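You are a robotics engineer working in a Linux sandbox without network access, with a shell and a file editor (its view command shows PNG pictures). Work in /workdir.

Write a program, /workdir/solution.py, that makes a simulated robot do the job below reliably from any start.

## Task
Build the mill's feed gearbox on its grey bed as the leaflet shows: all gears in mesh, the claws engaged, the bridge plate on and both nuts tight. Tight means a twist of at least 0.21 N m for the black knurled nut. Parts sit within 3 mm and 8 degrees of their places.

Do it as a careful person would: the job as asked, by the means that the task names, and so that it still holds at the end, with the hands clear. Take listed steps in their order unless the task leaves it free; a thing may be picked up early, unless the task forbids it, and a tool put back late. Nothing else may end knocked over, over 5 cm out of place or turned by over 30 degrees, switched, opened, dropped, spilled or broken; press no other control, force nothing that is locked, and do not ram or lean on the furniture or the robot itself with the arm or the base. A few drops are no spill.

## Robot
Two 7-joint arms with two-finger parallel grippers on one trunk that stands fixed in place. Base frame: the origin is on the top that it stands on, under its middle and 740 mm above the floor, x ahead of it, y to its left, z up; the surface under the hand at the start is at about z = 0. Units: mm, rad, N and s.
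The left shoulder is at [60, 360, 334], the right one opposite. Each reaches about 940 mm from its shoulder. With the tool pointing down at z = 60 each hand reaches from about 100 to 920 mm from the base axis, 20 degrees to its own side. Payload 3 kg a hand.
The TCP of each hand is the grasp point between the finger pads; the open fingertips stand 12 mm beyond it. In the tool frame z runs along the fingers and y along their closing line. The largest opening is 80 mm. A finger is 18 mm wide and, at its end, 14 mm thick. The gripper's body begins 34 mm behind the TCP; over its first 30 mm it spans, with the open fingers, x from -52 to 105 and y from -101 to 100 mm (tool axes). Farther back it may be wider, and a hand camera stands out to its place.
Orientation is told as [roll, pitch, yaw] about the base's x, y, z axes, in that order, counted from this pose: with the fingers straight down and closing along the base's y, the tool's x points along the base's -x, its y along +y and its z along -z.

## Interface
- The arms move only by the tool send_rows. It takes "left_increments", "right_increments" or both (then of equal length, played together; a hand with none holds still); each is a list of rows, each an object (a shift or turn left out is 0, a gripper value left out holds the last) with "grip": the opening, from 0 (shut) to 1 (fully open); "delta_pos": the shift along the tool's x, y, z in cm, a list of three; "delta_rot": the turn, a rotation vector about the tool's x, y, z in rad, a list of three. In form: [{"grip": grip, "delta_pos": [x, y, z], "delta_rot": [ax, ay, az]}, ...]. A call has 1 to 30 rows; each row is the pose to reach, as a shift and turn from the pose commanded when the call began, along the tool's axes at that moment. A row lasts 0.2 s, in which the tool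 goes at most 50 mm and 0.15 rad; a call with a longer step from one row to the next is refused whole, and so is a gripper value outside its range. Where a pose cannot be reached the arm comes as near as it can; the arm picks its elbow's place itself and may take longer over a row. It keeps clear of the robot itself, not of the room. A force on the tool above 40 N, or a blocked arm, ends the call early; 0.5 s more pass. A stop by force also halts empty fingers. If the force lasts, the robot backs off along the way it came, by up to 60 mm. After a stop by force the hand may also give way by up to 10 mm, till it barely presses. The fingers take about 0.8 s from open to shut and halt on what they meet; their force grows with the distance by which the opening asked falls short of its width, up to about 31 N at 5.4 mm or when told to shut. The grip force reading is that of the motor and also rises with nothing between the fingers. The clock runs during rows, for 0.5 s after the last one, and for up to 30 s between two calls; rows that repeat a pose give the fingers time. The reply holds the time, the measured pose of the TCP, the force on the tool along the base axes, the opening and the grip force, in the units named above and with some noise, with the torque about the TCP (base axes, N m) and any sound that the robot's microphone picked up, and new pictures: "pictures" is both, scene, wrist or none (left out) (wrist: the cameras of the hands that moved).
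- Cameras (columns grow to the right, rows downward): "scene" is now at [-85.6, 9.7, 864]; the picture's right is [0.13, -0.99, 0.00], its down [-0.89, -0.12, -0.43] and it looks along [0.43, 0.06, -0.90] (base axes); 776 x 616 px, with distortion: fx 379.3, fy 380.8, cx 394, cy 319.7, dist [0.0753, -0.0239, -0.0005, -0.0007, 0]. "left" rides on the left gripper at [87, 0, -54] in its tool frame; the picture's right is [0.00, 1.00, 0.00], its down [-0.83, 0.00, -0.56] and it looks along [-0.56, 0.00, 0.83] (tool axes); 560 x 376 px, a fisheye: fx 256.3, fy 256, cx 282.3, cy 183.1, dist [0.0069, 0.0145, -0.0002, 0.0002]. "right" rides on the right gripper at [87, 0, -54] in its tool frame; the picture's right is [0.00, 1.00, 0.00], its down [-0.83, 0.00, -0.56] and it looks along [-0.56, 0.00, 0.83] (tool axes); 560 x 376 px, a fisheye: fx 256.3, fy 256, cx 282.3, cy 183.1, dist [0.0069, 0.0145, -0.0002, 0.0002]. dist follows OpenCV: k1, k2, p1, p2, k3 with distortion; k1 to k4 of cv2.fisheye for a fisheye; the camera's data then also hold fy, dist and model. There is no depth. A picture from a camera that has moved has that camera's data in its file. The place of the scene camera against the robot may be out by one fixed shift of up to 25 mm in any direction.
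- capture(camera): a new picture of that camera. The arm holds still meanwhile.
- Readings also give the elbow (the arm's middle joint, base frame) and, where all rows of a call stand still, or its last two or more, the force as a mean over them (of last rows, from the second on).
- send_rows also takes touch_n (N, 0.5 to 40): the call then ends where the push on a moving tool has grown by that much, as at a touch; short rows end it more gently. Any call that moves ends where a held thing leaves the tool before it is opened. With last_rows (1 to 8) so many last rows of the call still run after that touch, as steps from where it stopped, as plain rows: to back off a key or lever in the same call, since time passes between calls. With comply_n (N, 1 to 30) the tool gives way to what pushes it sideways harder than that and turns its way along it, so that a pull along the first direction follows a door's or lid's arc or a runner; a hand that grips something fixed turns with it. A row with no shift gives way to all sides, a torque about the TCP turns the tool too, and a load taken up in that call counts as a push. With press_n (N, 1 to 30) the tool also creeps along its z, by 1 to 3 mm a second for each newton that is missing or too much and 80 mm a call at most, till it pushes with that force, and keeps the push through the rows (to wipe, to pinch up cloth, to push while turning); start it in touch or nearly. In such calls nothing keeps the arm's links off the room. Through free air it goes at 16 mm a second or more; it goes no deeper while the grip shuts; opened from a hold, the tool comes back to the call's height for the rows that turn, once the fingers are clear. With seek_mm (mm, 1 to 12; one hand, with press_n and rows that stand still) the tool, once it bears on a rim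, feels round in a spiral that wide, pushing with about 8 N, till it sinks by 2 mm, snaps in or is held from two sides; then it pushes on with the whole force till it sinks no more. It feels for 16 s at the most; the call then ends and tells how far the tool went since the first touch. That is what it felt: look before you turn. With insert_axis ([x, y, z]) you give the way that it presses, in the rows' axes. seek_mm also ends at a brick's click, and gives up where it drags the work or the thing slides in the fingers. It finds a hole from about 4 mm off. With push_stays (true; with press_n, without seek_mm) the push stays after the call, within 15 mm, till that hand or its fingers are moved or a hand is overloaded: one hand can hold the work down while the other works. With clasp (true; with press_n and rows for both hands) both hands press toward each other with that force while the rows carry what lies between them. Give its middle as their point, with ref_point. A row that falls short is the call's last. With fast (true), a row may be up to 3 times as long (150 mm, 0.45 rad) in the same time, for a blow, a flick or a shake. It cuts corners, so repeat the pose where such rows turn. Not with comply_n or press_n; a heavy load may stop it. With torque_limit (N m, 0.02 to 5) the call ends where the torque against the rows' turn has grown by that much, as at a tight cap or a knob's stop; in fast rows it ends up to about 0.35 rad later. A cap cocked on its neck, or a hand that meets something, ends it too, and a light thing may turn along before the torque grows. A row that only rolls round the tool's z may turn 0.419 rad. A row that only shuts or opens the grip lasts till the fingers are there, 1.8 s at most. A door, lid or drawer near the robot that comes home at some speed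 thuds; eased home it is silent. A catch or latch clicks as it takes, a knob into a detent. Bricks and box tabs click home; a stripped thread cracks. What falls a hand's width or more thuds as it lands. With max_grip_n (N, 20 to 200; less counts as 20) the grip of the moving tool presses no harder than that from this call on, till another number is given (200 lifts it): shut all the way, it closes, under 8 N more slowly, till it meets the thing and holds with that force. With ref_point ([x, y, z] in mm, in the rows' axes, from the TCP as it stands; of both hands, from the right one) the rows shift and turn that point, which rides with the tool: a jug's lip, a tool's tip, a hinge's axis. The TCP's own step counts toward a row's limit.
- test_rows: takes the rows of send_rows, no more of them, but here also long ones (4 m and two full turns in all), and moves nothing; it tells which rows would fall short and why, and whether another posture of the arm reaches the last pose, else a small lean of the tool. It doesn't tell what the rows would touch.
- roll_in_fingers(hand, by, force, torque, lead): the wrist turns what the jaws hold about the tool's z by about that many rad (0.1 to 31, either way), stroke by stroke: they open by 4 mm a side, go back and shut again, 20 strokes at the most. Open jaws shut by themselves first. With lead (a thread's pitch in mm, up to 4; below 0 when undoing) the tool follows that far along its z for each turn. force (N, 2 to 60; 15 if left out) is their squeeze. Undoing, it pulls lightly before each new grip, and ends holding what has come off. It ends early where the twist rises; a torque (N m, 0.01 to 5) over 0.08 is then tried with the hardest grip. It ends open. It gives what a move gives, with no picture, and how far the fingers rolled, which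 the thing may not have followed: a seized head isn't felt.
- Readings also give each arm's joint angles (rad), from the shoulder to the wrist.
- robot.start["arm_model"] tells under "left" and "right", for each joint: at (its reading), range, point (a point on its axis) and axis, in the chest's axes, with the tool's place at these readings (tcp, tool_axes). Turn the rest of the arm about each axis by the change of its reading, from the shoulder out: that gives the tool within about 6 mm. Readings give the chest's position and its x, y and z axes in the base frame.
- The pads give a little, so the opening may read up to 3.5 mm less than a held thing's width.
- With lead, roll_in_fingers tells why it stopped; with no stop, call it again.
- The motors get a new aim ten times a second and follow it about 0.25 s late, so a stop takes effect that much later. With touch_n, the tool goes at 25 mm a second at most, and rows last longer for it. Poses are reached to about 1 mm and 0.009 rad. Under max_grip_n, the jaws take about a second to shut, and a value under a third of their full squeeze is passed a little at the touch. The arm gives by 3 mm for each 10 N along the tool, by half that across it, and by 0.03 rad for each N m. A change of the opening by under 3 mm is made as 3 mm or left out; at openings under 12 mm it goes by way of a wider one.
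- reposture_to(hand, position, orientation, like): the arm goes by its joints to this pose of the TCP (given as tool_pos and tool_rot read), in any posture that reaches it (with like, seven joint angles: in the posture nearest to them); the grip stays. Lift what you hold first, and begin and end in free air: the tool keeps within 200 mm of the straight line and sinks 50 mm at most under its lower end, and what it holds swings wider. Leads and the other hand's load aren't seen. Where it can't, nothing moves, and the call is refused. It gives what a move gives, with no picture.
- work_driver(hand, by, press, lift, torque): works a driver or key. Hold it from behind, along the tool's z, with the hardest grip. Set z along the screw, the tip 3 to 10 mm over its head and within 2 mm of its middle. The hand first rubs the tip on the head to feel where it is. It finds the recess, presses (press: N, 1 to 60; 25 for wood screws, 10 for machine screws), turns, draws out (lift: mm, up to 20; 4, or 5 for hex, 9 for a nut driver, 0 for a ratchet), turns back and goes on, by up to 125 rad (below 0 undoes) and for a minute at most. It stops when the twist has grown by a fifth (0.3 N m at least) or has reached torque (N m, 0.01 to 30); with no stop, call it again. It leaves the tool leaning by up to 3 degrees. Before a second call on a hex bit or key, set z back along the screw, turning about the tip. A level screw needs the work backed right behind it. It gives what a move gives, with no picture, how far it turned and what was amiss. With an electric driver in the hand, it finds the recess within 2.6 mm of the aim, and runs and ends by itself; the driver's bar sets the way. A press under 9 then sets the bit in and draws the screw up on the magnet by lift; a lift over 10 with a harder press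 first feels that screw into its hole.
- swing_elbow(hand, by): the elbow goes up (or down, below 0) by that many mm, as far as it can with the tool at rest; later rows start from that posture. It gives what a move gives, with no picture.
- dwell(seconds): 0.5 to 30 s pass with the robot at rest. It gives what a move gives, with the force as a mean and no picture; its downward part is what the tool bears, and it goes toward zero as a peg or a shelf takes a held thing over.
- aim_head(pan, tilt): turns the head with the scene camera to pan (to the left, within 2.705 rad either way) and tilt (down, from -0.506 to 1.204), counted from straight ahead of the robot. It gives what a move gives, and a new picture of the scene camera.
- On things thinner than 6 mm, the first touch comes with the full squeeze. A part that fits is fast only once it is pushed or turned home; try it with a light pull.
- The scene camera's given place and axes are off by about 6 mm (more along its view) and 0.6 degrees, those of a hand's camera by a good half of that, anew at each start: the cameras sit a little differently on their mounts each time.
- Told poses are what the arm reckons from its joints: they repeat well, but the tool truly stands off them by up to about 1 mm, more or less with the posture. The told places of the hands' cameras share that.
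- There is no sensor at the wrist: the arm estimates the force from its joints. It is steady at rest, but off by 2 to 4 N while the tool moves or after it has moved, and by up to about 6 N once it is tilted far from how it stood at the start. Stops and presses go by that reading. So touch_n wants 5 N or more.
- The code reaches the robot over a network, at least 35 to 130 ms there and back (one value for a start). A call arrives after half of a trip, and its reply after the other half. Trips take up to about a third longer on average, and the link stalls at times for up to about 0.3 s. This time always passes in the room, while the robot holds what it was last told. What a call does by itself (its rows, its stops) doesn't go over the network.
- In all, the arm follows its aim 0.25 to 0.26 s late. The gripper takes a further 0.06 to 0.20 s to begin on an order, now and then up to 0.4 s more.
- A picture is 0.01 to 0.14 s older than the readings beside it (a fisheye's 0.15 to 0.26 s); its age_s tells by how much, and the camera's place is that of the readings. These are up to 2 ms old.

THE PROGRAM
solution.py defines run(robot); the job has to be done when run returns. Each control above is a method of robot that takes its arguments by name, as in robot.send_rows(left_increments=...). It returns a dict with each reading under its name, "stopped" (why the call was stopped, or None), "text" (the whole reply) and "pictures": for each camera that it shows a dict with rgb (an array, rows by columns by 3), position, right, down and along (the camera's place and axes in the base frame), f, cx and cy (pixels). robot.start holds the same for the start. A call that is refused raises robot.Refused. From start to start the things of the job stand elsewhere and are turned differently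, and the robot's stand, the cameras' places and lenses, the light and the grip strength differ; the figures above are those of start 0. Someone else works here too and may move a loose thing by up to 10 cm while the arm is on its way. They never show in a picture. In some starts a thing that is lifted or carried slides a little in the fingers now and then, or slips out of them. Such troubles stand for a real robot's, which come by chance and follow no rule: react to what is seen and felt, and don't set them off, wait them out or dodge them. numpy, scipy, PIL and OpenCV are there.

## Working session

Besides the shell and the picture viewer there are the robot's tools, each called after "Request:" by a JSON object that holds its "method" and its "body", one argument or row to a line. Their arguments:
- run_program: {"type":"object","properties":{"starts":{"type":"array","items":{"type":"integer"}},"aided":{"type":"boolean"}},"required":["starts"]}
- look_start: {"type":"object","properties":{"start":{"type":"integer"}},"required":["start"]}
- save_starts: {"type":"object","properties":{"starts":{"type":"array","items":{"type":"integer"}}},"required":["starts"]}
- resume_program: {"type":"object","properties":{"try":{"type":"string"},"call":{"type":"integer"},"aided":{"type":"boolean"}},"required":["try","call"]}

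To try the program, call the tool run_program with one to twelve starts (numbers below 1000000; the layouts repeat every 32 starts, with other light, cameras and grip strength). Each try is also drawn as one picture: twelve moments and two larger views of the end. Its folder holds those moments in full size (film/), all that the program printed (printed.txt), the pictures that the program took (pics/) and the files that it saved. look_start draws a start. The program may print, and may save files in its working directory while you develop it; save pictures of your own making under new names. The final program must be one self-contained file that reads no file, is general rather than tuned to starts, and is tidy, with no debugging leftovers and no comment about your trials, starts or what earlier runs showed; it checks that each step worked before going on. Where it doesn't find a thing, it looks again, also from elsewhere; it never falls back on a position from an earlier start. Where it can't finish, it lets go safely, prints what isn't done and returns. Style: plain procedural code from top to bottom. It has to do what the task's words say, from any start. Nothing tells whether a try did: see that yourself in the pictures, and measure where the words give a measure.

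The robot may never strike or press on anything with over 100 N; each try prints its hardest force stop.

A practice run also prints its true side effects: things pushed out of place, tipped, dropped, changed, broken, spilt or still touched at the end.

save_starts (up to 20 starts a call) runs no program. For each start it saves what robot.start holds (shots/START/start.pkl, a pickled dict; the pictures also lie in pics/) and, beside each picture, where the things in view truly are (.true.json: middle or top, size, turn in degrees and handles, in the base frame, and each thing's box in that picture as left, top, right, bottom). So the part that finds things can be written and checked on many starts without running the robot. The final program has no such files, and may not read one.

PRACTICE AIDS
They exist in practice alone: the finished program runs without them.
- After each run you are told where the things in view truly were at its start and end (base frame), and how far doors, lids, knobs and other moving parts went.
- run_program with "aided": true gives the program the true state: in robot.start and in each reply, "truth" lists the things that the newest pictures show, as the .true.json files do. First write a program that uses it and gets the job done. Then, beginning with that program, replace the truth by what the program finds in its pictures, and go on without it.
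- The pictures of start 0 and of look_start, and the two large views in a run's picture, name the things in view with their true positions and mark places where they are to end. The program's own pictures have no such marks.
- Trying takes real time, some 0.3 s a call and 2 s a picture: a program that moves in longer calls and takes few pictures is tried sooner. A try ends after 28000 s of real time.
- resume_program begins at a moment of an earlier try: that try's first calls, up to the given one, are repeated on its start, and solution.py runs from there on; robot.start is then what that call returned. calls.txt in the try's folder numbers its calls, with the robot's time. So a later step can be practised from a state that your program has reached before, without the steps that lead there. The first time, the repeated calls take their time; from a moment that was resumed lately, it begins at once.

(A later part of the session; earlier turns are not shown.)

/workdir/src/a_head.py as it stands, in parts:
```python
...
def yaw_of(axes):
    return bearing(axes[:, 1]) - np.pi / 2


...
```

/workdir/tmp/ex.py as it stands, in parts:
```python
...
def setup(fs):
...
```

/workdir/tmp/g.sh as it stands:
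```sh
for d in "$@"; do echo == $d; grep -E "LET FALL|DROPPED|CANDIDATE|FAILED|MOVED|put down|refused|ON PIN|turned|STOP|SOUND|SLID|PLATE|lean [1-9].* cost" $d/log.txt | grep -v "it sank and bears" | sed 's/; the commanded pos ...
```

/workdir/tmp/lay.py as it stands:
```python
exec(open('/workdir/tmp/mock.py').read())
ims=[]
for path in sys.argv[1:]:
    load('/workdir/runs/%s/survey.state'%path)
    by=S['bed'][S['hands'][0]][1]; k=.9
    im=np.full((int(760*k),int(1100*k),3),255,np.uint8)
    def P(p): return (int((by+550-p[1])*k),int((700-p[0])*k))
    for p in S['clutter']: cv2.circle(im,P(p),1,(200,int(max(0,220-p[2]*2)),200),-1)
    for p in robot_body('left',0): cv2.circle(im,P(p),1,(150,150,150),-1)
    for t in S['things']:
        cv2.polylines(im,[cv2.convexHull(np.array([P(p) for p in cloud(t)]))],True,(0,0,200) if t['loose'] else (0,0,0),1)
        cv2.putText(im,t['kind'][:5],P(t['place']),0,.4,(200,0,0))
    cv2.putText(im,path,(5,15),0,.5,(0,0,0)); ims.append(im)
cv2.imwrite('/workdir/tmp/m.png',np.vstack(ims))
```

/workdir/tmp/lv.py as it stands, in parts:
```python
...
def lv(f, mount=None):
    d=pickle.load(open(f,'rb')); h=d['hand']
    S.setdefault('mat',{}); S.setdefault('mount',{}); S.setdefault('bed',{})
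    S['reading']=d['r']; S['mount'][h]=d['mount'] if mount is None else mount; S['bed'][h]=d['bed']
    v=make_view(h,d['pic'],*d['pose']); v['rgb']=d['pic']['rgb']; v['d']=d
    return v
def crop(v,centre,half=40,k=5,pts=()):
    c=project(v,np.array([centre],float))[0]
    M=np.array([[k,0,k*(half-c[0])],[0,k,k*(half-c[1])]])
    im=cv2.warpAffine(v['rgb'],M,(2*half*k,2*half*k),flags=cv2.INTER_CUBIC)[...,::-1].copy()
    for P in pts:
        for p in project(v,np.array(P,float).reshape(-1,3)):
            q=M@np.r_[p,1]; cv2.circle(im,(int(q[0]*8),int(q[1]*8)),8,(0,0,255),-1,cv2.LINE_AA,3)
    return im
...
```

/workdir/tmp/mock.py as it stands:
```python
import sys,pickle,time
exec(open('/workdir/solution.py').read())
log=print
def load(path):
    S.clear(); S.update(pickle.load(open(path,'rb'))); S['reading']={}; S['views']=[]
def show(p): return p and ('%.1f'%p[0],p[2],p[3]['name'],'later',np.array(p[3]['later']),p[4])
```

```bash
cd /workdir && echo == 135; grep -vE "stock|mount|studs|^bed|try lean" runs/049_start135/log.txt | cut -c1-200 | head -75
```

```text
== 135
SAVE survey t 150.5
('axle', 52.5, 5.0) right (0.0, 0.0, 0.0, 24.0, 0) [ 90.65 145.12   6.  ] lean 0.00 cost 1.1 True t 150.5
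   fit axle [ 87.95 145.32   6.  ] moved [-2.7  0.2  0. ] 0.00 score 0.83 truth 0.7
   grip right width 9.2 [ 0.15 -0.22 -0.3 ]
   down [0.06 0.22 5.  ] stopped in row 15  [0.1, -1.4, 1.4]
SAVE step1 t 193.2
('axle', 0.0, 5.0) right (0.0, 0.0, 0.0, 24.0, 0) [ 74.   181.49   6.  ] lean 0.00 cost 1.4 True t 193.2
   fit axle [ 71.5  181.79   6.  ] moved [-2.5  0.3  0. ] 0.00 score 0.80 truth 0.5
   grip right width 9.2 [-0.3   0.21  0.  ]
   down [0.2  0.38 5.3 ] stopped in row 15  [0.3, -0.1, 2.5]
SAVE step2 t 223.0
('axle', -52.5, 5.0) right (-0.35, 0.0, 0.0, 24.0, 22) [ 57.35 217.87   6.  ] lean 0.00 cost 4.6 True t 223.0
   fit axle [ 55.45 217.67   6.  ] moved [-1.9 -0.2  0. ] 0.00 score 0.63 truth 0.6
   grip right width 9.2 [-0.25 -0.17  0.04]
   STOP send_rows stopped in row 3 (right hand): the held thing left the tool; the commanded pose is now the measured one [array([ 55.1, 217.2, 165.3]), array([146.3, 852.6, 380.1])]
DROPPED axle [ 55.35 217.37  99.9 ] 240.8 stopped in row 3 (right hand): the held thing left the tool; the commanded pose is now the measured one
   no posture right [ 27.45 201.26 105.  ] -2.62
   no posture right [ 27.45 201.26 105.  ] -2.62
   no posture right [ 24.23 209.03 105.  ] -2.88
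   way not clear [299.5 186.5 195.6] [ 144.95 -852.66  379.59] [ 99.  99.  99.  60.  31.  10.  -9.  -5. -17. -21. -16. -18. -15. -14.   7.  13.  31.  56.  99.  99.  99.  99.  99.  99.  99.]
   CANDIDATE axle [ 55.35 217.37   0.  ] 0.69 [ 65.95 213.77  58.  ] lean 0.00 yaw 0.00 truly [([60.0, 216.0, 44.0], 10)]
   CANDIDATE axle [ 55.35 217.37   0.  ] 0.33 [ 65.26 248.2   38.  ] lean 0.00 yaw 0.00 truly [([60.0, 216.0, 44.0], 10)]
('axle', -52.5, 5.0) right (-0.35, 0.0, 0.0, 24.0, 22) [ 65.95 213.77  20.  ] lean 0.00 cost 4.2 True t 278.9
   way not clear [ 145.1 -852.6  380.2] [316.24 213.76 194.62] [99. 99. 99. 99. 99. 99. 99. 99. 73. 54. 33. 17.  7.  1. -2. -0.  6.  1.  8. 17. 37. 78. 99. 99. 99.]
   way not clear [ 131.4 -773.9  279.9] [316.24 213.76 194.62] [99. 99. 99. 99. 99. 99. 26. -2. -4. -6. -6. -4. -3. 13. 28. 12.  1. -2.  3. 21. 38. 86. 99. 99. 99.]
   way not clear [ 131.4 -774.1  280. ] [316.24 213.76 194.62] [99. 99. 99. 99. 99. 99. 26. -2. -4. -6. -6. -4. -3. 13. 28. 12.  1. -2.  3. 21. 38. 86. 99. 99. 99.]
   way not clear [ 131.4 -774.1  280. ] [238.83  23.4  279.68] [99. 99. 99. 99. 99. 99. 44. 31. 20.  9.  9.  9.  9. 32. 99. 99. 99. 99. 99. 99. 99. 99. 99. 99. 99.]
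   way not clear [ 131.4 -774.1  280. ] [316.24 213.76 194.62] [99. 99. 99. 99. 99. 99. 26. -2. -4. -6. -6. -4. -3. 13. 28. 12.  1. -2.  3. 21. 38. 86. 99. 99. 99.]
   way not clear [ 131.4 -774.1  280. ] [238.88  23.51 279.61] [99. 99. 99. 99. 99. 99. 45. 32. 18.  8.  8.  9.  7. 32. 99. 99. 99. 99. 99. 99. 99. 99. 99. 99. 99.]
   way not clear [ 131.4 -774.1  280. ] [316.24 213.76 194.62] [99. 99. 99. 99. 99. 99. 26. -2. -4. -6. -6. -4. -3. 13. 28. 12.  1. -2.  3. 21. 38. 86. 99. 99. 99.]
   way not clear [ 131.4 -774.1  280. ] [316.24 213.76 194.67] [99. 99. 99. 99. 99. 99. 27.  2. -4. -5. -4. -4. -5. 11. 28. 14.  2. -3. -6. 17. 33. 85. 99. 99. 99.]
   way not clear [ 131.4 -774.1  280.1] [316.24 213.76 194.67] [99. 99. 99. 99. 99. 99. 27.  2. -4. -5. -4. -4. -5. 11. 28. 14.  2. -3. -6. 17. 33. 85. 99. 99. 99.]
   way not clear [ 131.4 -774.1  280.1] [316.24 213.76 194.67] [99. 99. 99. 99. 99. 99. 27.  2. -4. -5. -4. -4. -5. 11. 28. 14.  2. -3. -6. 17. 33. 85. 99. 99. 99.]
   way not clear [ 131.4 -774.1  280.1] [238.83  23.4  279.68] [99. 99. 99. 99. 99. 99. 44. 31. 20.  9.  9.  9.  9. 32. 99. 99. 99. 99. 99. 99. 99. 99. 99. 99. 99.]
   way not clear [ 131.4 -774.1  280.1] [316.24 213.76 194.67] [99. 99. 99. 99. 99. 99. 27.  2. -4. -5. -4. -4. -5. 11. 28. 14.  2. -3. -6. 17. 33. 85. 99. 99. 99.]
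   way not clear [ 131.4 -774.1  280.1] [238.86  23.52 279.64] [99. 99. 99. 99. 99. 99. 47. 36. 22. 12. 11.  9.  7. 30. 99. 99. 99. 99. 99. 99. 99. 99. 99. 99. 99.]
   way not clear [ 131.4 -774.1  280.1] [316.24 213.76 194.67] [99. 99. 99. 99. 99. 99. 27.  2. -4. -5. -4. -4. -5. 11. 28. 14.  2. -3. -6. 17. 33. 85. 99. 99. 99.]
   way not clear [ 131.4 -774.1  280.1] [316.24 213.8  194.7 ] [99. 99. 99. 99. 99. 99. 24. -6. -4. -6. -4. -4. -6.  9. 30. 12.  0.  5. 11. 33. 45. 78. 99. 99. 99.]
   way not clear [ 131.4 -774.1  280. ] [316.24 213.8  194.7 ] [99. 99. 99. 99. 99. 99. 24. -6. -4. -6. -4. -4. -6.  9. 30. 12.  0.  5. 11. 33. 45. 78. 99. 99. 99.]
   way not clear [ 131.4 -774.1  280.1] [316.24 213.8  194.7 ] [99. 99. 99. 99. 99. 99. 24. -6. -4. -6. -4. -4. -6.  9. 30. 12.  0.  5. 11. 33. 45. 78. 99. 99. 99.]
   way not clear [ 131.4 -774.1  280.1] [238.83  23.4  279.68] [99. 99. 99. 99. 99. 99. 44. 31. 20.  9.  9.  9.  9. 32. 99. 99. 99. 99. 99. 99. 99. 99. 99. 99. 99.]
   way not clear [ 131.4 -774.1  280.1] [316.24 213.8  194.7 ] [99. 99. 99. 99. 99. 99. 24. -6. -4. -6. -4. -4. -6.  9. 30. 12.  0.  5. 11. 33. 45. 78. 99. 99. 99.]
   way not clear [ 131.4 -774.1  280.1] [238.9   23.49 279.62] [99. 99. 99. 99. 99. 99. 42. 30. 14.  7.  7. 11. 10. 33. 99. 99. 99. 99. 99. 99. 99. 99. 99. 99. 99.]
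   way not clear [ 131.4 -774.1  280.1] [316.24 213.8  194.7 ] [99. 99. 99. 99. 99. 99. 24. -6. -4. -6. -4. -4. -6.  9. 30. 12.  0.  5. 11. 33. 45. 78. 99. 99. 99.]
   way not clear [ 131.4 -774.1  280.1] [316.22 213.74 194.64] [99. 99. 99. 99. 99. 99. 26.  4. -2. -4. -8. -8. -9.  3. 22. 17.  5. -9. -8.  9. 22. 99. 99. 99. 99.]
   way not clear [ 131.4 -774.1  280. ] [316.22 213.74 194.64] [99. 99. 99. 99. 99. 99. 26.  4. -2. -4. -8. -8. -9.  3. 22. 17.  5. -9. -8.  9. 22. 99. 99. 99. 99.]
   way not clear [ 131.4 -774.1  280.1] [316.22 213.74 194.64] [99. 99. 99. 99. 99. 99. 26.  4. -2. -4. -8. -8. -9.  3. 22. 17.  5. -9. -8.  9. 22. 99. 99. 99. 99.]
   way not clear [ 131.4 -774.1  280.1] [238.83  23.4  279.68] [99. 99. 99. 99. 99. 99. 44. 31. 20.  9.  9.  9.  9. 32. 99. 99. 99. 99. 99. 99. 99. 99. 99. 99. 99.]
   way not clear [ 131.4 -774.1  280.1] [316.22 213.74 194.64] [99. 99. 99. 99. 99. 99. 26.  4. -2. -4. -8. -8. -9.  3. 22. 17.  5. -9. -8.  9. 22. 99. 99. 99. 99.]
   way not clear [ 131.4 -774.1  280.1] [238.84  23.52 279.65] [99. 99. 99. 99. 99. 99. 99. 48. 25. 16. 14. 10.  8. 26. 99. 99. 99. 99. 99. 99. 99. 99. 99. 99. 99.]
   way not clear [ 131.4 -774.1  280.1] [316.22 213.74 194.64] [99. 99. 99. 99. 99. 99. 26.  4. -2. -4. -8. -8. -9.  3. 22. 17.  5. -9. -8.  9. 22. 99. 99. 99. 99.]
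('axle', -52.5, 5.0) right (-0.45, 0.0, 0.0, 24.0, 29) [ 65.95 213.77  20.  ] lean 0.00 cost 19.7 True t 295.9
   way not clear [ 131.4 -774.1  280.1] [316.26 213.82 194.71] [99. 99. 99. 99. 99. 99. 26. -4. -5. -6. -5. -3. -5.  8. 27. 12.  1. -3.  2. 21. 39. 99. 99. 99. 99.]
   way not clear [ 131.4 -774.1  280.1] [316.26 213.82 194.71] [99. 99. 99. 99. 99. 99. 26. -4. -5. -6. -5. -3. -5.  8. 27. 12.  1. -3.  2. 21. 39. 99. 99. 99. 99.]
   way not clear [ 131.4 -774.1  280. ] [316.26 213.82 194.71] [99. 99. 99. 99. 99. 99. 26. -4. -5. -6. -5. -3. -5.  8. 27. 12.  1. -3.  2. 21. 39. 99. 99. 99. 99.]
   way not clear [ 131.4 -774.1  280. ] [238.83  23.4  279.68] [99. 99. 99. 99. 99. 99. 44. 31. 20.  9.  9.  9.  9. 32. 99. 99. 99. 99. 99. 99. 99. 99. 99. 99. 99.]
   way not clear [ 131.4 -774.1  280. ] [316.26 213.82 194.71] [99. 99. 99. 99. 99. 99. 26. -4. -5. -6. -5. -3. -5.  8. 27. 12.  1. -3.  2. 21. 39. 99. 99. 99. 99.]
   way not clear [ 131.4 -774.1  280. ] [238.89  23.52 279.66] [99. 99. 99. 99. 99. 99. 44. 32. 18.  7.  6.  8.  5. 31. 99. 99. 99. 99. 99. 99. 99. 99. 99. 99. 99.]
   way not clear [ 131.4 -774.1  280. ] [316.26 213.82 194.71] [99. 99. 99. 99. 99. 99. 26. -4. -5. -6. -5. -3. -5.  8. 27. 12.  1. -3.  2. 21. 39. 99. 99. 99. 99.]
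   way not clear [ 131.4 -774.1  280. ] [316.23 213.77 194.62] [99. 99. 99. 99. 99. 99. 28.  2. -2. -6. -8. -7. -9.  3. 29. 14.  2. -4. -6. 16. 31. 99. 99. 99. 99.]
   way not clear [ 131.4 -774.1  280.1] [316.23 213.77 194.62] [99. 99. 99. 99. 99. 99. 28.  2. -2. -6. -8. -7. -9.  3. 29. 14.  2. -4. -6. 16. 31. 99. 99. 99. 99.]
   way not clear [ 131.4 -774.1  280. ] [316.23 213.77 194.62] [99. 99. 99. 99. 99. 99. 28.  2. -2. -6. -8. -7. -9.  3. 29. 14.  2. -4. -6. 16. 31. 99. 99. 99. 99.]
   way not clear [ 131.4 -774.1  280. ] [238.83  23.4  279.68] [99. 99. 99. 99. 99. 99. 44. 31. 20.  9.  9.  9.  9. 32. 99. 99. 99. 99. 99. 99. 99. 99. 99. 99. 99.]
   way not clear [ 131.4 -774.1  280. ] [316.23 213.77 194.62] [99. 99. 99. 99. 99. 99. 28.  2. -2. -6. -8. -7. -9.  3. 29. 14.  2. -4. -6. 16. 31. 99. 99. 99. 99.]
   way not clear [ 131.4 -774.1  280. ] [238.86  23.55 279.65] [99. 99. 99. 99. 99. 99. 46. 35. 20. 12. 10.  9.  5. 28. 99. 99. 99. 99. 99. 99. 99. 99. 99. 99. 99.]
   way not clear [ 131.4 -774.1  280. ] [316.23 213.77 194.62] [99. 99. 99. 99. 99. 99. 28.  2. -2. -6. -8. -7. -9.  3. 29. 14.  2. -4. -6. 16. 31. 99. 99. 99. 99.]
   way not clear [ 131.4 -774.1  280. ] [316.22 213.77 194.66] [ 99.  99.  99.  99.  99.  99.  24.   1.  -7.  -9. -11.  -7.  -5.  -3.  22.  17.   3.  -7. -11.   8.  23.  99.  99.  99.  99.]
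   way not clear [ 131.4 -774.1  280.1] [316.22 213.77 194.66] [ 99.  99.  99.  99.  99.  99.  24.   1.  -7.  -9. -11.  -7.  -5.  -3.  22.  17.   3.  -7. -11.   8.  23.  99.  99.  99.  99.]
   way not clear [ 131.4 -774.1  280.1] [316.22 213.77 194.66] [ 99.  99.  99.  99.  99.  99.  24.   1.  -7.  -9. -11.  -7.  -5.  -3.  22.  17.   3.  -7. -11.   8.  23.  99.  99.  99.  99.]
   way not clear [ 131.4 -774.1  280.1] [238.83  23.4  279.68] [99. 99. 99. 99. 99. 99. 44. 31. 20.  9.  9.  9.  9. 32. 99. 99. 99. 99. 99. 99. 99. 99. 99. 99. 99.]
   way not clear [ 131.4 -774.1  280.1] [316.22 213.77 194.66] [ 99.  99.  99.  99.  99.  99.  24.   1.  -7.  -9. -11.  -7.  -5.  -3.  22.  17.   3.  -7. -11.   8.  23.  99.  99.  99.  99.]
   way not clear [ 131.4 -774.1  280.1] [238.83  23.55 279.68] [99. 99. 99. 99. 99. 99. 99. 99. 99. 99. 16. 12.  9. 25. 99. 99. 99. 99. 99. 99. 99. 99. 99. 99. 99.]
   way not clear [ 131.4 -774.1  280.1] [316.22 213.77 194.66] [ 99.  99.  99.  99.  99.  99.  24.   1.  -7.  -9. -11.  -7.  -5.  -3.  22.  17.   3.  -7. -11.   8.  23.  99.  99.  99.  99.]
   way not clear [ 131.4 -774.1  280.1] [316.26 213.82 194.67] [99. 99. 99. 99. 99. 99. 22. -4. -6. -3. -6. -7. -8.  5. 31.  6.  1. -1. 12. 31. 45. 82. 99. 99. 99.]
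   way not clear [ 131.4 -774.1  280.1] [316.26 213.82 194.67] [99. 99. 99. 99. 99. 99. 22. -4. -6. -3. -6. -7. -8.  5. 31.  6.  1. -1. 12. 31. 45. 82. 99. 99. 99.]
```

```bash
cd /workdir && sed -i 's/|STOP|SOUND/|STOP|DRAG|dragged|SOUND/' tmp/g.sh; echo == 141; grep -vE "stock|mount|studs|^bed|try lean|way not clear|no posture|test_rows" runs/049_start141/log.txt | sed 's/; the commanded pose.*//' | cut -c1-190 | awk '/SAVE step7/{p=1} p' | head -50; grep -c "way not clear" runs/049*/log.txt
```

```text
== 141
SAVE step7 t 415.9
('steel gear', 0.0, 24.0) right (0.8, 0.0, 0.0, 88.0, -10) [ 208.   -396.54    0.  ] lean 0.00 cost 24.7 False t 415.9
   fit steel gear [ 207.   -396.94    0.  ] moved [-1.  -0.4  0. ] 0.00 score 0.58 truth 1.5
   grip right width 74.2 [-0.22 -0.29  0.18]
   STOP reposture_to stopped (right hand): the held thing left the tool
DROPPED steel gear [ 487.92 -412.6   268.31] 445.9 stopped (right hand): the held thing left the tool
   CANDIDATE steel gear [ 487.92 -412.6     0.  ] 0.44 [ 544.52 -372.6    37.  ] lean 1.57 yaw 4.69 truly [([640.0, -563.0, 12.0], 180)]
   CANDIDATE steel gear [ 627.  -559.7    0. ] 0.86 [ 640.  -562.9   11.5] lean 3.14 yaw 0.00 truly [([640.0, -563.0, 12.0], 180)]
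('steel gear', 0.0, 24.0) right (0.9, 0.0, 0.0, 88.5, 5) [ 640.  -562.9   23. ] lean 3.14 cost 65.8 False t 491.2
   STOP send_rows stopped in row 3 (right hand): the force on the tool passed its limit at 40 N (the readings are from after the stop)
   fit steel gear [ 641.1 -564.2   23. ] moved [ 1.1 -1.3  0. ] 0.00 score 0.62 truth 1.6
   STOP send_rows stopped in row 2 (right hand): the force on the tool passed its limit at 40 N (the readings are from after the stop)
   TOUCHED 0.0 [-2.21 -0.38 81.53] True
   STOP send_rows stopped in row 2 (right hand): the force on the tool passed its limit at 40 N (the readings are from after the stop)
   TOUCHED 0.9 [-2.61 -0.78 80.63] True
   STOP send_rows stopped in row 2 (right hand): the force on the tool passed its limit at 40 N (the readings are from after the stop)
   TOUCHED -0.9 [-1.91 -0.68 81.73] True
   STOP send_rows stopped in row 2 (right hand): the force on the tool passed its limit at 40 N (the readings are from after the stop)
   TOUCHED 1.8 [-1.21 -0.68 82.03] True
   STOP send_rows stopped in row 2 (right hand): the force on the tool passed its limit at 40 N (the readings are from after the stop)
   TOUCHED -1.8 [-1.01 -1.08 83.23] True
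   PICK FAILED [-1.01 -0.98 87.13] None 79.5
('steel gear', 0.0, 24.0) right (1.0, 0.0, 0.0, 88.5, 1) [ 641.1 -564.2   23. ] lean 3.14 cost 85.4 False t 525.4
   fit steel gear [ 640.4 -563.8   23. ] moved [-0.7  0.4  0. ] 0.00 score 0.50 truth 0.9
   grip right width 74.0 [-0.26  0.41 -0.18]
   down [-0.3 -0.5 24.9] stopped in row 4 ( [-1.2, 3.4, 3.5]
runs/049_start122/log.txt:1
runs/049_start124/log.txt:4
runs/049_start131/log.txt:8
runs/049_start135/log.txt:263
runs/049_start140/log.txt:18
runs/049_start141/log.txt:81
runs/049_start143/log.txt:6
runs/049_start145/log.txt:6
runs/049_start148/log.txt:10
runs/049_start149/log.txt:72
runs/049_start153/log.txt:7
runs/049_start155/log.txt:7
```

```bash
cd /workdir && echo == 135; grep -vE "stock|mount|studs|^bed|try lean|way not clear|no posture" runs/049_start135/log.txt | sed 's/; the commanded pose.*//' | cut -c1-190 | awk '/DROPPED/{p=1} p' | head -42
```

```text
== 135
DROPPED axle [ 55.35 217.37  99.9 ] 240.8 stopped in row 3 (right hand): the held thing left the tool
   CANDIDATE axle [ 55.35 217.37   0.  ] 0.69 [ 65.95 213.77  58.  ] lean 0.00 yaw 0.00 truly [([60.0, 216.0, 44.0], 10)]
   CANDIDATE axle [ 55.35 217.37   0.  ] 0.33 [ 65.26 248.2   38.  ] lean 0.00 yaw 0.00 truly [([60.0, 216.0, 44.0], 10)]
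('axle', -52.5, 5.0) right (-0.35, 0.0, 0.0, 24.0, 22) [ 65.95 213.77  20.  ] lean 0.00 cost 4.2 True t 278.9
('axle', -52.5, 5.0) right (-0.45, 0.0, 0.0, 24.0, 29) [ 65.95 213.77  20.  ] lean 0.00 cost 19.7 True t 295.9
('axle', -52.5, 5.0) right (-0.55, 0.0, 0.0, 24.0, 34) [ 65.95 213.77  20.  ] lean 0.00 cost 35.5 True t 305.4
('axle', -52.5, 5.0) left (0.8, 0.0, 0.0, 24.0, -46) [ 65.95 213.77  20.  ] lean 0.00 cost 52.5 True t 313.8
   fit axle [ 65.25 214.57  20.  ] moved [-0.7  0.8  0. ] 0.00 score 0.57 truth 5.4
   grip left width 8.7 [-0.54 -0.68  0.78]
   down [-0.28  0.29 33.68] stopped in row 3 ( [1.4, -1.5, 1.1]
   SEEK [214.24 -44.51  27.69] 363.6 None
   down [-0.23  0.99  3.6 ]  [0.0, 0.1, 3.0]
SAVE step3 t 374.7
('bush', 52.5, 20.0) left (0.0, 0.0, 0.0, 30.0, 0) [438.   151.49   0.  ] lean 0.00 cost 3.1 True t 374.7
   fit bush [438.5  152.29   0.  ] moved [0.5 0.8 0. ] 0.00 score 0.94 truth 0.6
   grip left width 15.2 [ 0.2  -0.09  0.3 ]
   down [ 0.19 -0.09 20.3 ] stopped in row 9 ( [1.4, -1.5, 1.4]
SAVE step4 t 414.2
('bush', 0.0, 20.0) right (0.0, 0.0, 0.0, 30.0, 0) [120.    67.49   0.  ] lean 0.00 cost 3.4 True t 414.2
   fit bush [119.4   67.79   0.  ] moved [-0.6  0.3  0. ] 0.00 score 0.97 truth 0.6
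   grip right width 15.2 [ 0.   -0.29  0.2 ]
   down [ 0.41 -0.04 19.8 ]  [-0.1, -2.2, 4.0]
SAVE step5 t 459.7
('bush', -52.5, 20.0) left (0.0, 0.0, 0.0, 30.0, 0) [282.    53.49   0.  ] lean 0.00 cost 4.9 True t 459.7
   gone nut [244.   249.49   0.  ] 0.18 -> 0.18 [246.   249.49   0.  ] err 1.1
   fit bush [282.    53.09   0.  ] moved [ 0.  -0.4  0. ] 0.00 score 0.97 truth 1.3
   grip left width 15.2 [-0.1   0.11  0.5 ]
   down [-0.14 -0.66 19.7 ]  [1.0, 0.8, 4.7]
SAVE step6 t 502.4
('black gear', 52.5, 24.0) right (0.0, 0.0, 0.0, 38.0, 0) [ 444.   -274.51    0.  ] lean 0.00 cost 2.1 True t 502.4
('black gear', 52.5, 24.0) right (0.2, 0.0, 0.0, 38.0, -8) [ 444.   -274.51    0.  ] lean 0.00 cost 18.7 True t 517.5
   fit black gear [ 445.7  -274.61    0.  ] moved [ 1.7 -0.1  0. ] 0.00 score 0.79 truth 0.9
   grip right width 24.2 [-0.1  -0.09  0.35]
   down [-0.19  0.12 23.8 ]  [0.1, -2.1, 6.4]
SAVE step7 t 565.9
('steel gear', 0.0, 24.0) left (0.0, 0.0, 0.0, 41.0, 0) [ 236.   -310.51    0.  ] lean 0.00 cost 7.3 True t 565.9
   test_rows left [ 236.   -310.51   24.7 ] row 1, 2 (row 1: the arm would meet the other arm; short by 20.0 mm and 0.017 rad; another posture of the arm 
   test_rows left [ 236.   -310.51   24.7 ] row 1, 2 (row 1: the arm would meet the other arm; short by 19.0 mm and 0.017 rad; another posture of the arm 
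   test_rows left [ 236.   -310.51   24.7 ] row 1, 2 (row 1: the arm would meet the other arm; short by 20.0 mm and 0.017 rad; another posture of the arm 
   test_rows left [ 236.   -310.51   24.7 ] row 1, 2 (row 1: the arm would meet the other arm; short by 20.0 mm and 0.017 rad; another posture of the arm 
('steel gear', 0.0, 24.0) left (0.2, 0.0, 0.0, 41.0, -5) [ 236.   -310.51    0.  ] lean 0.00 cost 23.7 True t 590.4
   fit steel gear [ 235.4  -309.61    0.  ] moved [-0.6  0.9  0. ] 0.00 score 0.57 truth 1.5
```

```bash
cd /workdir && echo == 122; grep -E "later|DRAG|no posture|test_rows|nut|on top|pressed|dragged|refused" runs/049_start122/log.txt | cut -c1-190 | uniq | head -30; echo == 124; grep -vE "stock|mount|studs|^bed|try lean" runs/049_start124/log.txt | sed 's/; the commanded pose.*//' | cut -c1-210 | head -50
```

```text
== 122
stock nut [178.     8.83   0.  ] 0.75 err 0.8
stock nut [166.   312.83   0.  ] 0.75 err 1.0
later nut [166.   312.83   0.  ] None
DRAG nut [166.   312.83   0.  ] right ('drag', 0.0, -0.45, np.float64(-10.8)) cost 25.8 t 148.9
   no posture right [169.96 305.98  31.72] -4.19
   no posture right [169.61 305.79  31.72] -4.24
   no posture right [169.25 305.62  31.72] -4.29
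later nut [166.   312.83   0.  ] None
   no posture right [240.   394.83  69.  ] -2.36
   no posture right [240.   394.83  69.  ] -2.62
   no posture right [240.   394.83  69.  ] -2.09
   no posture right [240.   394.83  69.  ] 0.79
   no posture right [240.   394.83  69.  ] 1.05
   no posture right [240.   394.83  69.  ] -2.88
   no posture right [240.   394.83  69.  ] -3.93
   no posture right [231.24 355.81  69.  ] -2.57
   no posture right [231.24 355.81  69.  ] -2.52
   no posture right [231.24 355.81  69.  ] -2.62
   no posture right [231.24 355.81  69.  ] -2.46
   no posture right [231.24 355.81  69.  ] -2.67
   no posture right [231.24 355.81  69.  ] -2.72
   no posture right [231.24 355.81  69.  ] -2.41
   no posture right [231.24 355.81  69.  ] -2.78
   no posture right [231.24 355.81  69.  ] -2.83
   no posture right [231.24 355.81  69.  ] -3.93
   no posture right [231.24 355.81  69.  ] -3.88
   no posture right [231.24 355.81  69.  ] -2.36
   no posture right [231.24 355.81  69.  ] -2.88
   no posture right [231.24 355.81  69.  ] -3.98
   no posture right [231.24 355.81  69.  ] -3.83
== 124
SAVE survey t 134.1
later bush [ 72.   249.55   0.  ] None
('bush', -52.5, 20.0) left (0.9, 0.0, 0.0, 30.0, -32) [ 72.   249.55   0.  ] lean 0.00 cost 19.5 True t 134.1
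   no posture left [ 72.38 245.76  44.51] -1.47
   no posture left [ 72.19 245.75  44.51] -1.52
later bush [ 72.   249.55   0.  ] None
('bush', -52.5, 20.0) left (1.1, 0.0, 0.0, 30.0, -36) [ 72.   249.55   0.  ] lean 0.00 cost 42.0 True t 149.9
   no posture left [ 67.1  245.11  43.46] -2.41
   no posture left [ 67.32 244.87  43.46] -2.36
later bush [ 72.   249.55   0.  ] None
('bush', -52.5, 20.0) left (1.0, 0.0, 0.0, 30.0, -34) [ 72.   249.55   0.  ] lean 0.00 cost 77.4 True t 149.9
   no posture left [ 68.3  245.85  44.06] -2.36
later bush [ 72.   249.55   0.  ] None
later plate [334.   -80.45   0.  ] None
DRAG plate [334.   -80.45   0.  ] left ('drag', np.float64(0.0), 0.0, 0.0) cost 4.1 t 149.9
   way not clear [144.9 853.5 380.1] [334.09 -80.33 194.72] [99. 99. 99. 99. 99. 99. 99. 99. 99. 49. 14.  4. 30. 25. 64. 65. 22. 34. 35. 57. 65. 99. 99. 99. 99.]
   way not clear [132.  774.8 279.8] [334.09 -80.33 194.72] [99. 99. 99. 99. 99. 99. 99. 99. 99. 52. 14.  3. 42. 70. 99. 99. 35. 32. 46. 62. 72. 99. 99. 99. 99.]
   way not clear [131.5 774.1 279.8] [334.09 -80.33 194.72] [99. 99. 99. 99. 99. 99. 99. 99. 99. 53. 14.  3. 42. 69. 99. 99. 36. 32. 46. 62. 72. 99. 99. 99. 99.]
   plate holes [  60.     7.5  -45.   107.5 -107.5] [0.17 0.61 0.  ]
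   on top [0.02 0.26 0.2 ] [-0.8, 0.7, 0.2] shift [30.  0.  0.]
   pressed [0.12 0.16 0.2 ] [-1.6, 2.1, 5.1]
   STOP send_rows stopped in row 3 (left hand): the force on the tool passed its limit at 40 N (the readings are from after the stop)
   dragged [ 3.72 -0.84  1.1 ] [0.1, 0.2, 0.8] [([338.0, -82.0, 5.0], 0)]
   test_rows left [ 178.6  -189.82  260.  ] row 1 (row 1: the arm would meet the other arm; short by 5.0 mm and 0.0 rad; no clear posture reaches the last
   PLATE 0.8246055841445923 [338.7 -82.    0. ] 1.55 [([338.0, -82.0, 5.0], 0)]
later plate [338.7 -82.    0. ] None
('plate', -7.5, 68.0) right (0.0, 0.0, 0.0, 32.0, 40) [338.7 -82.    0. ] lean 0.00 cost 23.4 True t 221.8
   way not clear [ 300.4 -189.8  259.8] [145.05 852.92 379.64] [99. 99. 99. 99. 99. 77. 43. 21.  1. -6. -7. -5.  9. 29. 55. 91. 99. 99. 99. 99. 99. 99. 99. 99. 99.]
   plate holes [ 60.    7.5 -45.  107.5] [0.08 0.23 0.  ]
   grip right width 29.6 [-0.08 -0.08  0.2 ]
   down [ 0.41  0.26 -0.08]  [0.9, 0.8, 4.6]
   put down plate [340.41 257.55   0.  ] yaw 0.00 lean 0.00 cost 3.1 z 0.0
('axle', 52.5, 5.0) right (0.0, 0.0, 0.0, 24.0, 0) [166.93  85.69   6.  ] lean 0.00 cost 0.9 True t 265.2
   fit axle [167.23  86.19   6.  ] moved [0.3 0.5 0. ] 0.00 score 0.71 truth 0.3
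   grip right width 9.1 [-0.13 -0.09 -0.1 ]
   down [-0.02  0.37  4.9 ] stopped in row 15  [1.2, 1.3, 1.9]
SAVE step1 t 295.6
('axle', 0.0, 5.0) right (0.0, 0.0, 0.0, 24.0, 0) [154.   123.55   6.  ] lean 0.00 cost 1.0 True t 295.6
   fit axle [153.2  123.85   6.  ] moved [-0.8  0.3  0. ] 0.00 score 0.69 truth 0.9
   grip right width 9.2 [-0.1  -0.15  0.  ]
   down [-0.12  0.52  5.  ] stopped in row 15  [-0.8, 1.9, -0.3]
SAVE step2 t 322.4
('axle', -52.5, 5.0) right (0.0, 0.0, 0.0, 24.0, 0) [141.07 161.4    6.  ] lean 0.00 cost 1.3 True t 322.4
   fit axle [139.57 160.2    6.  ] moved [-1.5 -1.2  0. ] 0.00 score 0.70 truth 0.9
   grip right width 9.2 [-0.27  0.2   0.4 ]
   down [0.12 0.06 5.1 ] stopped in row 15  [1.1, 0.3, -0.6]
SAVE step3 t 351.1
later bush [ 72.   249.55   0.  ] None
('bush', -52.5, 20.0) right (1.1, 0.0, 0.0, 30.0, -36) [ 72.   249.55   0.  ] lean 0.00 cost 76.0 True t 351.1
   no posture right [ 76.68 244.87  43.46] -0.79
```

```bash
cd /workdir && ls runs/049_start141/ | tail -32 | tr '\n' ' '; ls runs/049_start135/ | grep -E "close|axle" | tr '\n' ' '; grep -n "force" runs/049_start141/calls.txt | head; sed -n '385,392p' runs/049_start141/calls.txt | cut -c1-200; cat tmp/lv.py; cat tmp/ex.py
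```

```text
v027_v.pkl v028_v.pkl v029_v.pkl v030_v.pkl v031_v.pkl v032_high_axle.pkl v033_low_axle.pkl v034_high_axle.pkl v035_low_axle.pkl v036_high_axle.pkl v037_low_axle.pkl v038_high_bush.pkl v039_low_bush.pkl v040_high_bush.pkl v041_low_bush.pkl v042_high_bush.pkl v043_low_bush.pkl v044_high_black.pkl v045_low_black.pkl v046_high_steel.pkl v047_low_steel.pkl v048_close_steel.pkl v049_close_steel.pkl v050_search_steel.pkl v051_search_steel.pkl v052_search_steel.pkl v053_close_steel.pkl v054_close_steel.pkl v055_high_steel.pkl v056_low_steel.pkl v057_high_steel.pkl v058_low_steel.pkl v030_high_axle.pkl v031_low_axle.pkl v032_high_axle.pkl v033_low_axle.pkl v034_high_axle.pkl v035_low_axle.pkl v036_close_axle.pkl v037_close_axle.pkl v038_high_axle.pkl v039_low_axle.pkl 385 531.5 s send_rows
386 532.9 s send_rows
387 533.9 s send_rows
388 534.6 s send_rows
389 535.4 s send_rows
390 537.2 s send_rows
391 538.8 s send_rows
392 540.3 s send_rows
import sys,glob,pickle
exec(open('/workdir/solution.py').read())
def lv(f, mount=None):
    d=pickle.load(open(f,'rb')); h=d['hand']
    S.setdefault('mat',{}); S.setdefault('mount',{}); S.setdefault('bed',{})
    S['reading']=d['r']; S['mount'][h]=d['mount'] if mount is None else mount; S['bed'][h]=d['bed']
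    v=make_view(h,d['pic'],*d['pose']); v['rgb']=d['pic']['rgb']; v['d']=d
    return v
def crop(v,centre,half=40,k=5,pts=()):
    c=project(v,np.array([centre],float))[0]
    M=np.array([[k,0,k*(half-c[0])],[0,k,k*(half-c[1])]])
    im=cv2.warpAffine(v['rgb'],M,(2*half*k,2*half*k),flags=cv2.INTER_CUBIC)[...,::-1].copy()
    for P in pts:
        for p in project(v,np.array(P,float).reshape(-1,3)):
            q=M@np.r_[p,1]; cv2.circle(im,(int(q[0]*8),int(q[1]*8)),8,(0,0,255),-1,cv2.LINE_AA,3)
    return im
def grid_out(ims,n,f='/workdir/tmp/m.png'):
    ims=list(ims)
    while len(ims)%n: ims.append(ims[0]*0)
    cv2.imwrite(f,np.vstack([np.hstack(ims[i:i+n]) for i in range(0,len(ims),n)]))
exec(open('/workdir/tmp/lv.py').read())
log=lambda *a:None
def pairs(pattern='/workdir/runs/*/*_close_*.pkl'):
    out=[]; last=None
    for f in sorted(glob.glob(pattern)):
        d=pickle.load(open(f,'rb')); n=int(f.split('/')[-1][1:4])
        if not d['truth'] or 'near' not in (d.get('info') or {}): continue
        key=(f.split('/')[-2],tuple(d['info']['near'].round(1)))
        if last==(key,n-1) and len(out[-1])==1: out[-1].append(f)
        else: out.append([f])
        last=(key,n)
    return out
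def setup(fs):
    views=[lv(f) for f in fs]; d=views[0]['d']
    S['things']=d['things']; near=d['info']['near']; kind=d['info']['kind']
    thing=[t for t in S['things'] if t['kind']==kind and np.allclose(t['place'],d['info']['place'])][0]
    T={}
    for v in views:
        for t in v['d']['truth'] or []:
            if NM.get(t['name'],t['name'])==kind and all(np.linalg.norm(t['centre']-middle_of(o))>6 for o in others_than(thing) if o['kind']==kind):
                T[tuple(t['centre'])]=t
    T=sorted(T.values(),key=lambda t:apart(t['centre'],near))
    return views,thing,near,(T[0] if T else None)
if __name__=='__main__':
  part,of=int(sys.argv[1]),int(sys.argv[2]); ok=0; tt=[]
  for i,fs in enumerate(pairs()):
    if i%of!=part: continue
    try: views,thing,near,t=setup(fs)
    except Exception as e: print(i,'setup',e); continue
    t0=time.time()
    f=examine(views,thing,near,.55); lvl=1
    tt.append(time.time()-t0)
    if f is None: f=examine(views,thing,near,.32); lvl=2
    d=t and apart(t['centre'],near); tag=(i,fs[0][14:-15],thing['kind'],len(fs),'lvl',lvl)
    if f is None:
        if t and d<60: print(*tag,'MISSED d %.0f'%d,t['centre'],t['tilt'],flush=True)
        else: ok+=1
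        continue
    e=middle_of(f)-t['centre'] if t else np.ones(3)*99
    dl=t and min(abs(np.degrees(f['lean'])-t['tilt']),abs(180-np.degrees(f['lean'])-t['tilt']) if THINGS[f['kind']].get('reversible') else 99)
    if np.abs(e).max()>3 or dl>4: print(*tag,'d %3.0f'%(d or 0),'lean %.0f'%np.degrees(f['lean']),t and t['tilt'], 'err',e.round(1),middle_of(f).round(),flush=True)
    else:
        ok+=1
        if lvl==2: print(*tag,'ok at 2')
  print('ok',ok,'time',np.mean(tt),np.max(tt))
```

```bash
cd /workdir && cat > tmp/a1.py <<'E'
exec(open('/workdir/tmp/ex.py').read().split("if __name__")[0])
fs=['/workdir/runs/049_start135/v036_close_axle.pkl','/workdir/runs/049_start135/v037_close_axle.pkl']
views,thing,near,t=setup(fs); print(t,near,[(v['hand'],v['d']['pose'][0]) for v in views])
ims=[crop(v,(60,216,44),90,3) for v in views]
v=lv('/workdir/runs/049_start141/v056_low_steel.pkl'); print(v['d']['pose'],yaw_of(v['d']['pose'][1]),v['d']['r']['right_elbow'],v['d']['r']['right_joint angles'])
ims.append(cv2.resize(cv2.imread(sorted(glob.glob('/workdir/runs/049_start141/film/*'))[-3]),(720,540)))
cv2.imwrite('/workdir/tmp/m.png',np.hstack(ims))
for t in v['d']['truth']: print(t['name'],t['centre'],t['size'])
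E
python3 tmp/a1.py; ls runs/049_start141/film; python3 tmp/lay.py 049_start141 && cp tmp/m.png tmp/m2.png && python3 tmp/a1.py >/dev/null
```

```text
{'name': 'steel axle', 'centre': [60.0, 216.0, 44.0], 'size': [10.0, 10.0, 76.0], 'yaw': -55.0, 'tilt': 10, 'foot_top_z': [5.0, 83.0]} [ 55.35 217.37   0.  ] [('right', array([ 63.8, 185.9, 104.9])), ('left', array([ 29.5, 198.4, 105.4]))]
(array([ 637.1, -561.1,  103.4]), array([[ 0.36, -0.82,  0.46],
       [-0.5 , -0.58, -0.64],
       [ 0.79,  0.  , -0.62]])) -4.096185307179587 [315.0, -197.0, 457.0] [0.808, 1.045, -1.049, 2.318, -0.04, -0.293, -1.871]
steel axle [267.0, -143.0, 43.0] [10.0, 10.0, 76.0]
flanged bush [267.0, -143.0, 44.0] [25.0, 25.0, 47.0]
steel axle [267.0, -195.0, 43.0] [10.0, 10.0, 76.0]
flanged bush [267.0, -90.0, 44.0] [25.0, 25.0, 47.0]
steel axle [267.0, -90.0, 43.0] [10.0, 10.0, 76.0]
flanged bush [267.0, -195.0, 44.0] [25.0, 25.0, 47.0]
black gear [267.0, -90.0, 45.0] [40.0, 39.0, 42.0]
steel gear [640.0, -563.0, 12.0] [74.0, 74.0, 23.0]
brass gear [473.0, -487.0, 12.0] [44.0, 44.0, 24.0]
short spacer [464.0, -124.0, 12.0] [25.0, 25.0, 23.0]
cream gear [424.0, -316.0, 9.0] [69.0, 70.0, 18.0]
blue pillar [238.0, -5.0, 24.0] [21.0, 21.0, 48.0]
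blue pillar [335.0, 31.0, 24.0] [21.0, 21.0, 48.0]
bridge plate [398.0, -59.0, 5.0] [244.0, 30.0, 10.0]
black knurled nut [389.0, 192.0, 9.0] [30.0, 30.0, 17.0]
black knurled nut [139.0, -133.0, 9.0] [30.0, 30.0, 17.0]
00_0s.png
01_23s.png
02_57s.png
03_80s.png
04_102s.png
05_127s.png
06_191s.png
07_237s.png
08_299s.png
09_368s.png
10_508s.png
11_572s.png
```

View /workdir/tmp/m.png

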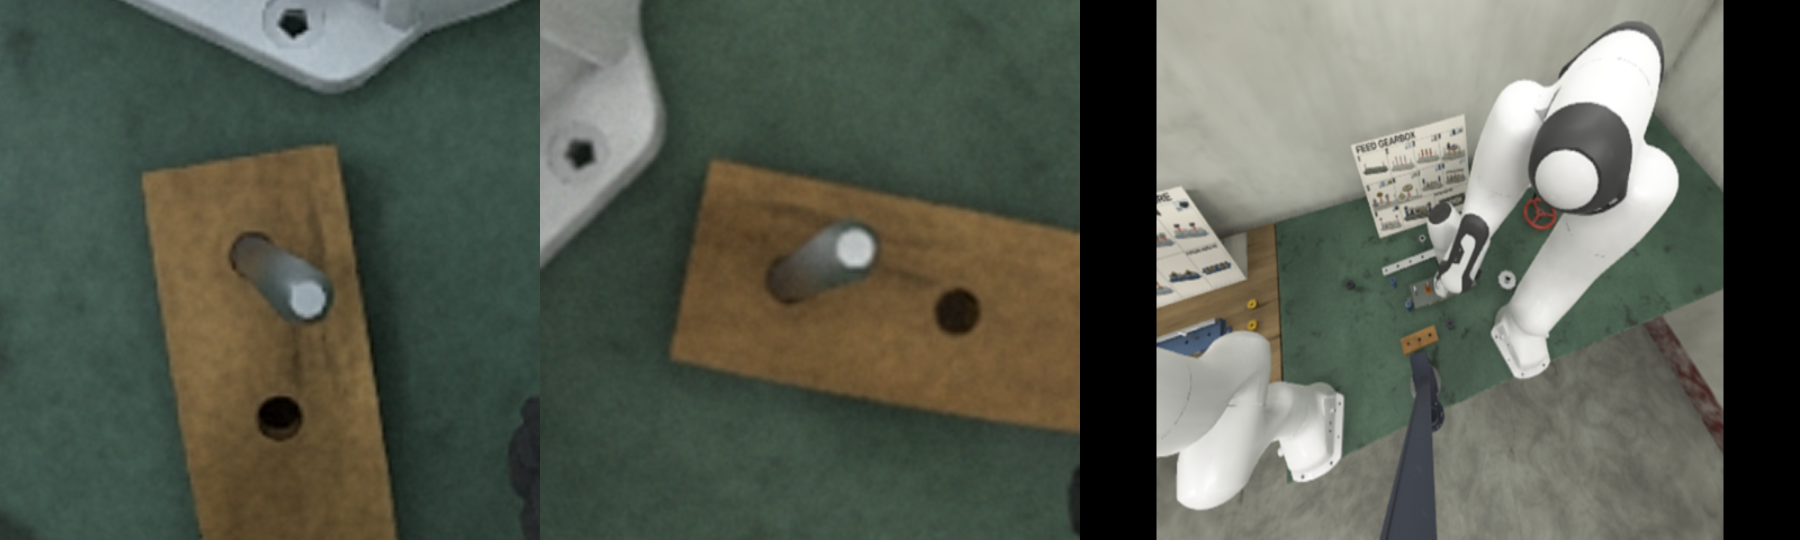

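```bash
cd /workdir && cat > tmp/a2.py <<'E'
exec(open('/workdir/tmp/lv.py').read())
a=cv2.imread('/workdir/runs/049_start141/film/10_508s.png'); print(a.shape)
a=cv2.resize(a,(int(a.shape[1]*752/a.shape[0]),752))
b=np.vstack([lv('/workdir/runs/049_start141/'+f)['rgb'][...,::-1] for f in ('v056_low_steel.pkl','v052_search_steel.pkl')])
c=np.vstack([lv('/workdir/runs/049_start141/'+f)['rgb'][...,::-1] for f in ('v053_close_steel.pkl','v054_close_steel.pkl')])
cv2.imwrite('/workdir/tmp/m.png',np.hstack([a[:,120:-120],b,c]))
E
python3 tmp/a2.py
```

```text
(400, 640, 3)
```

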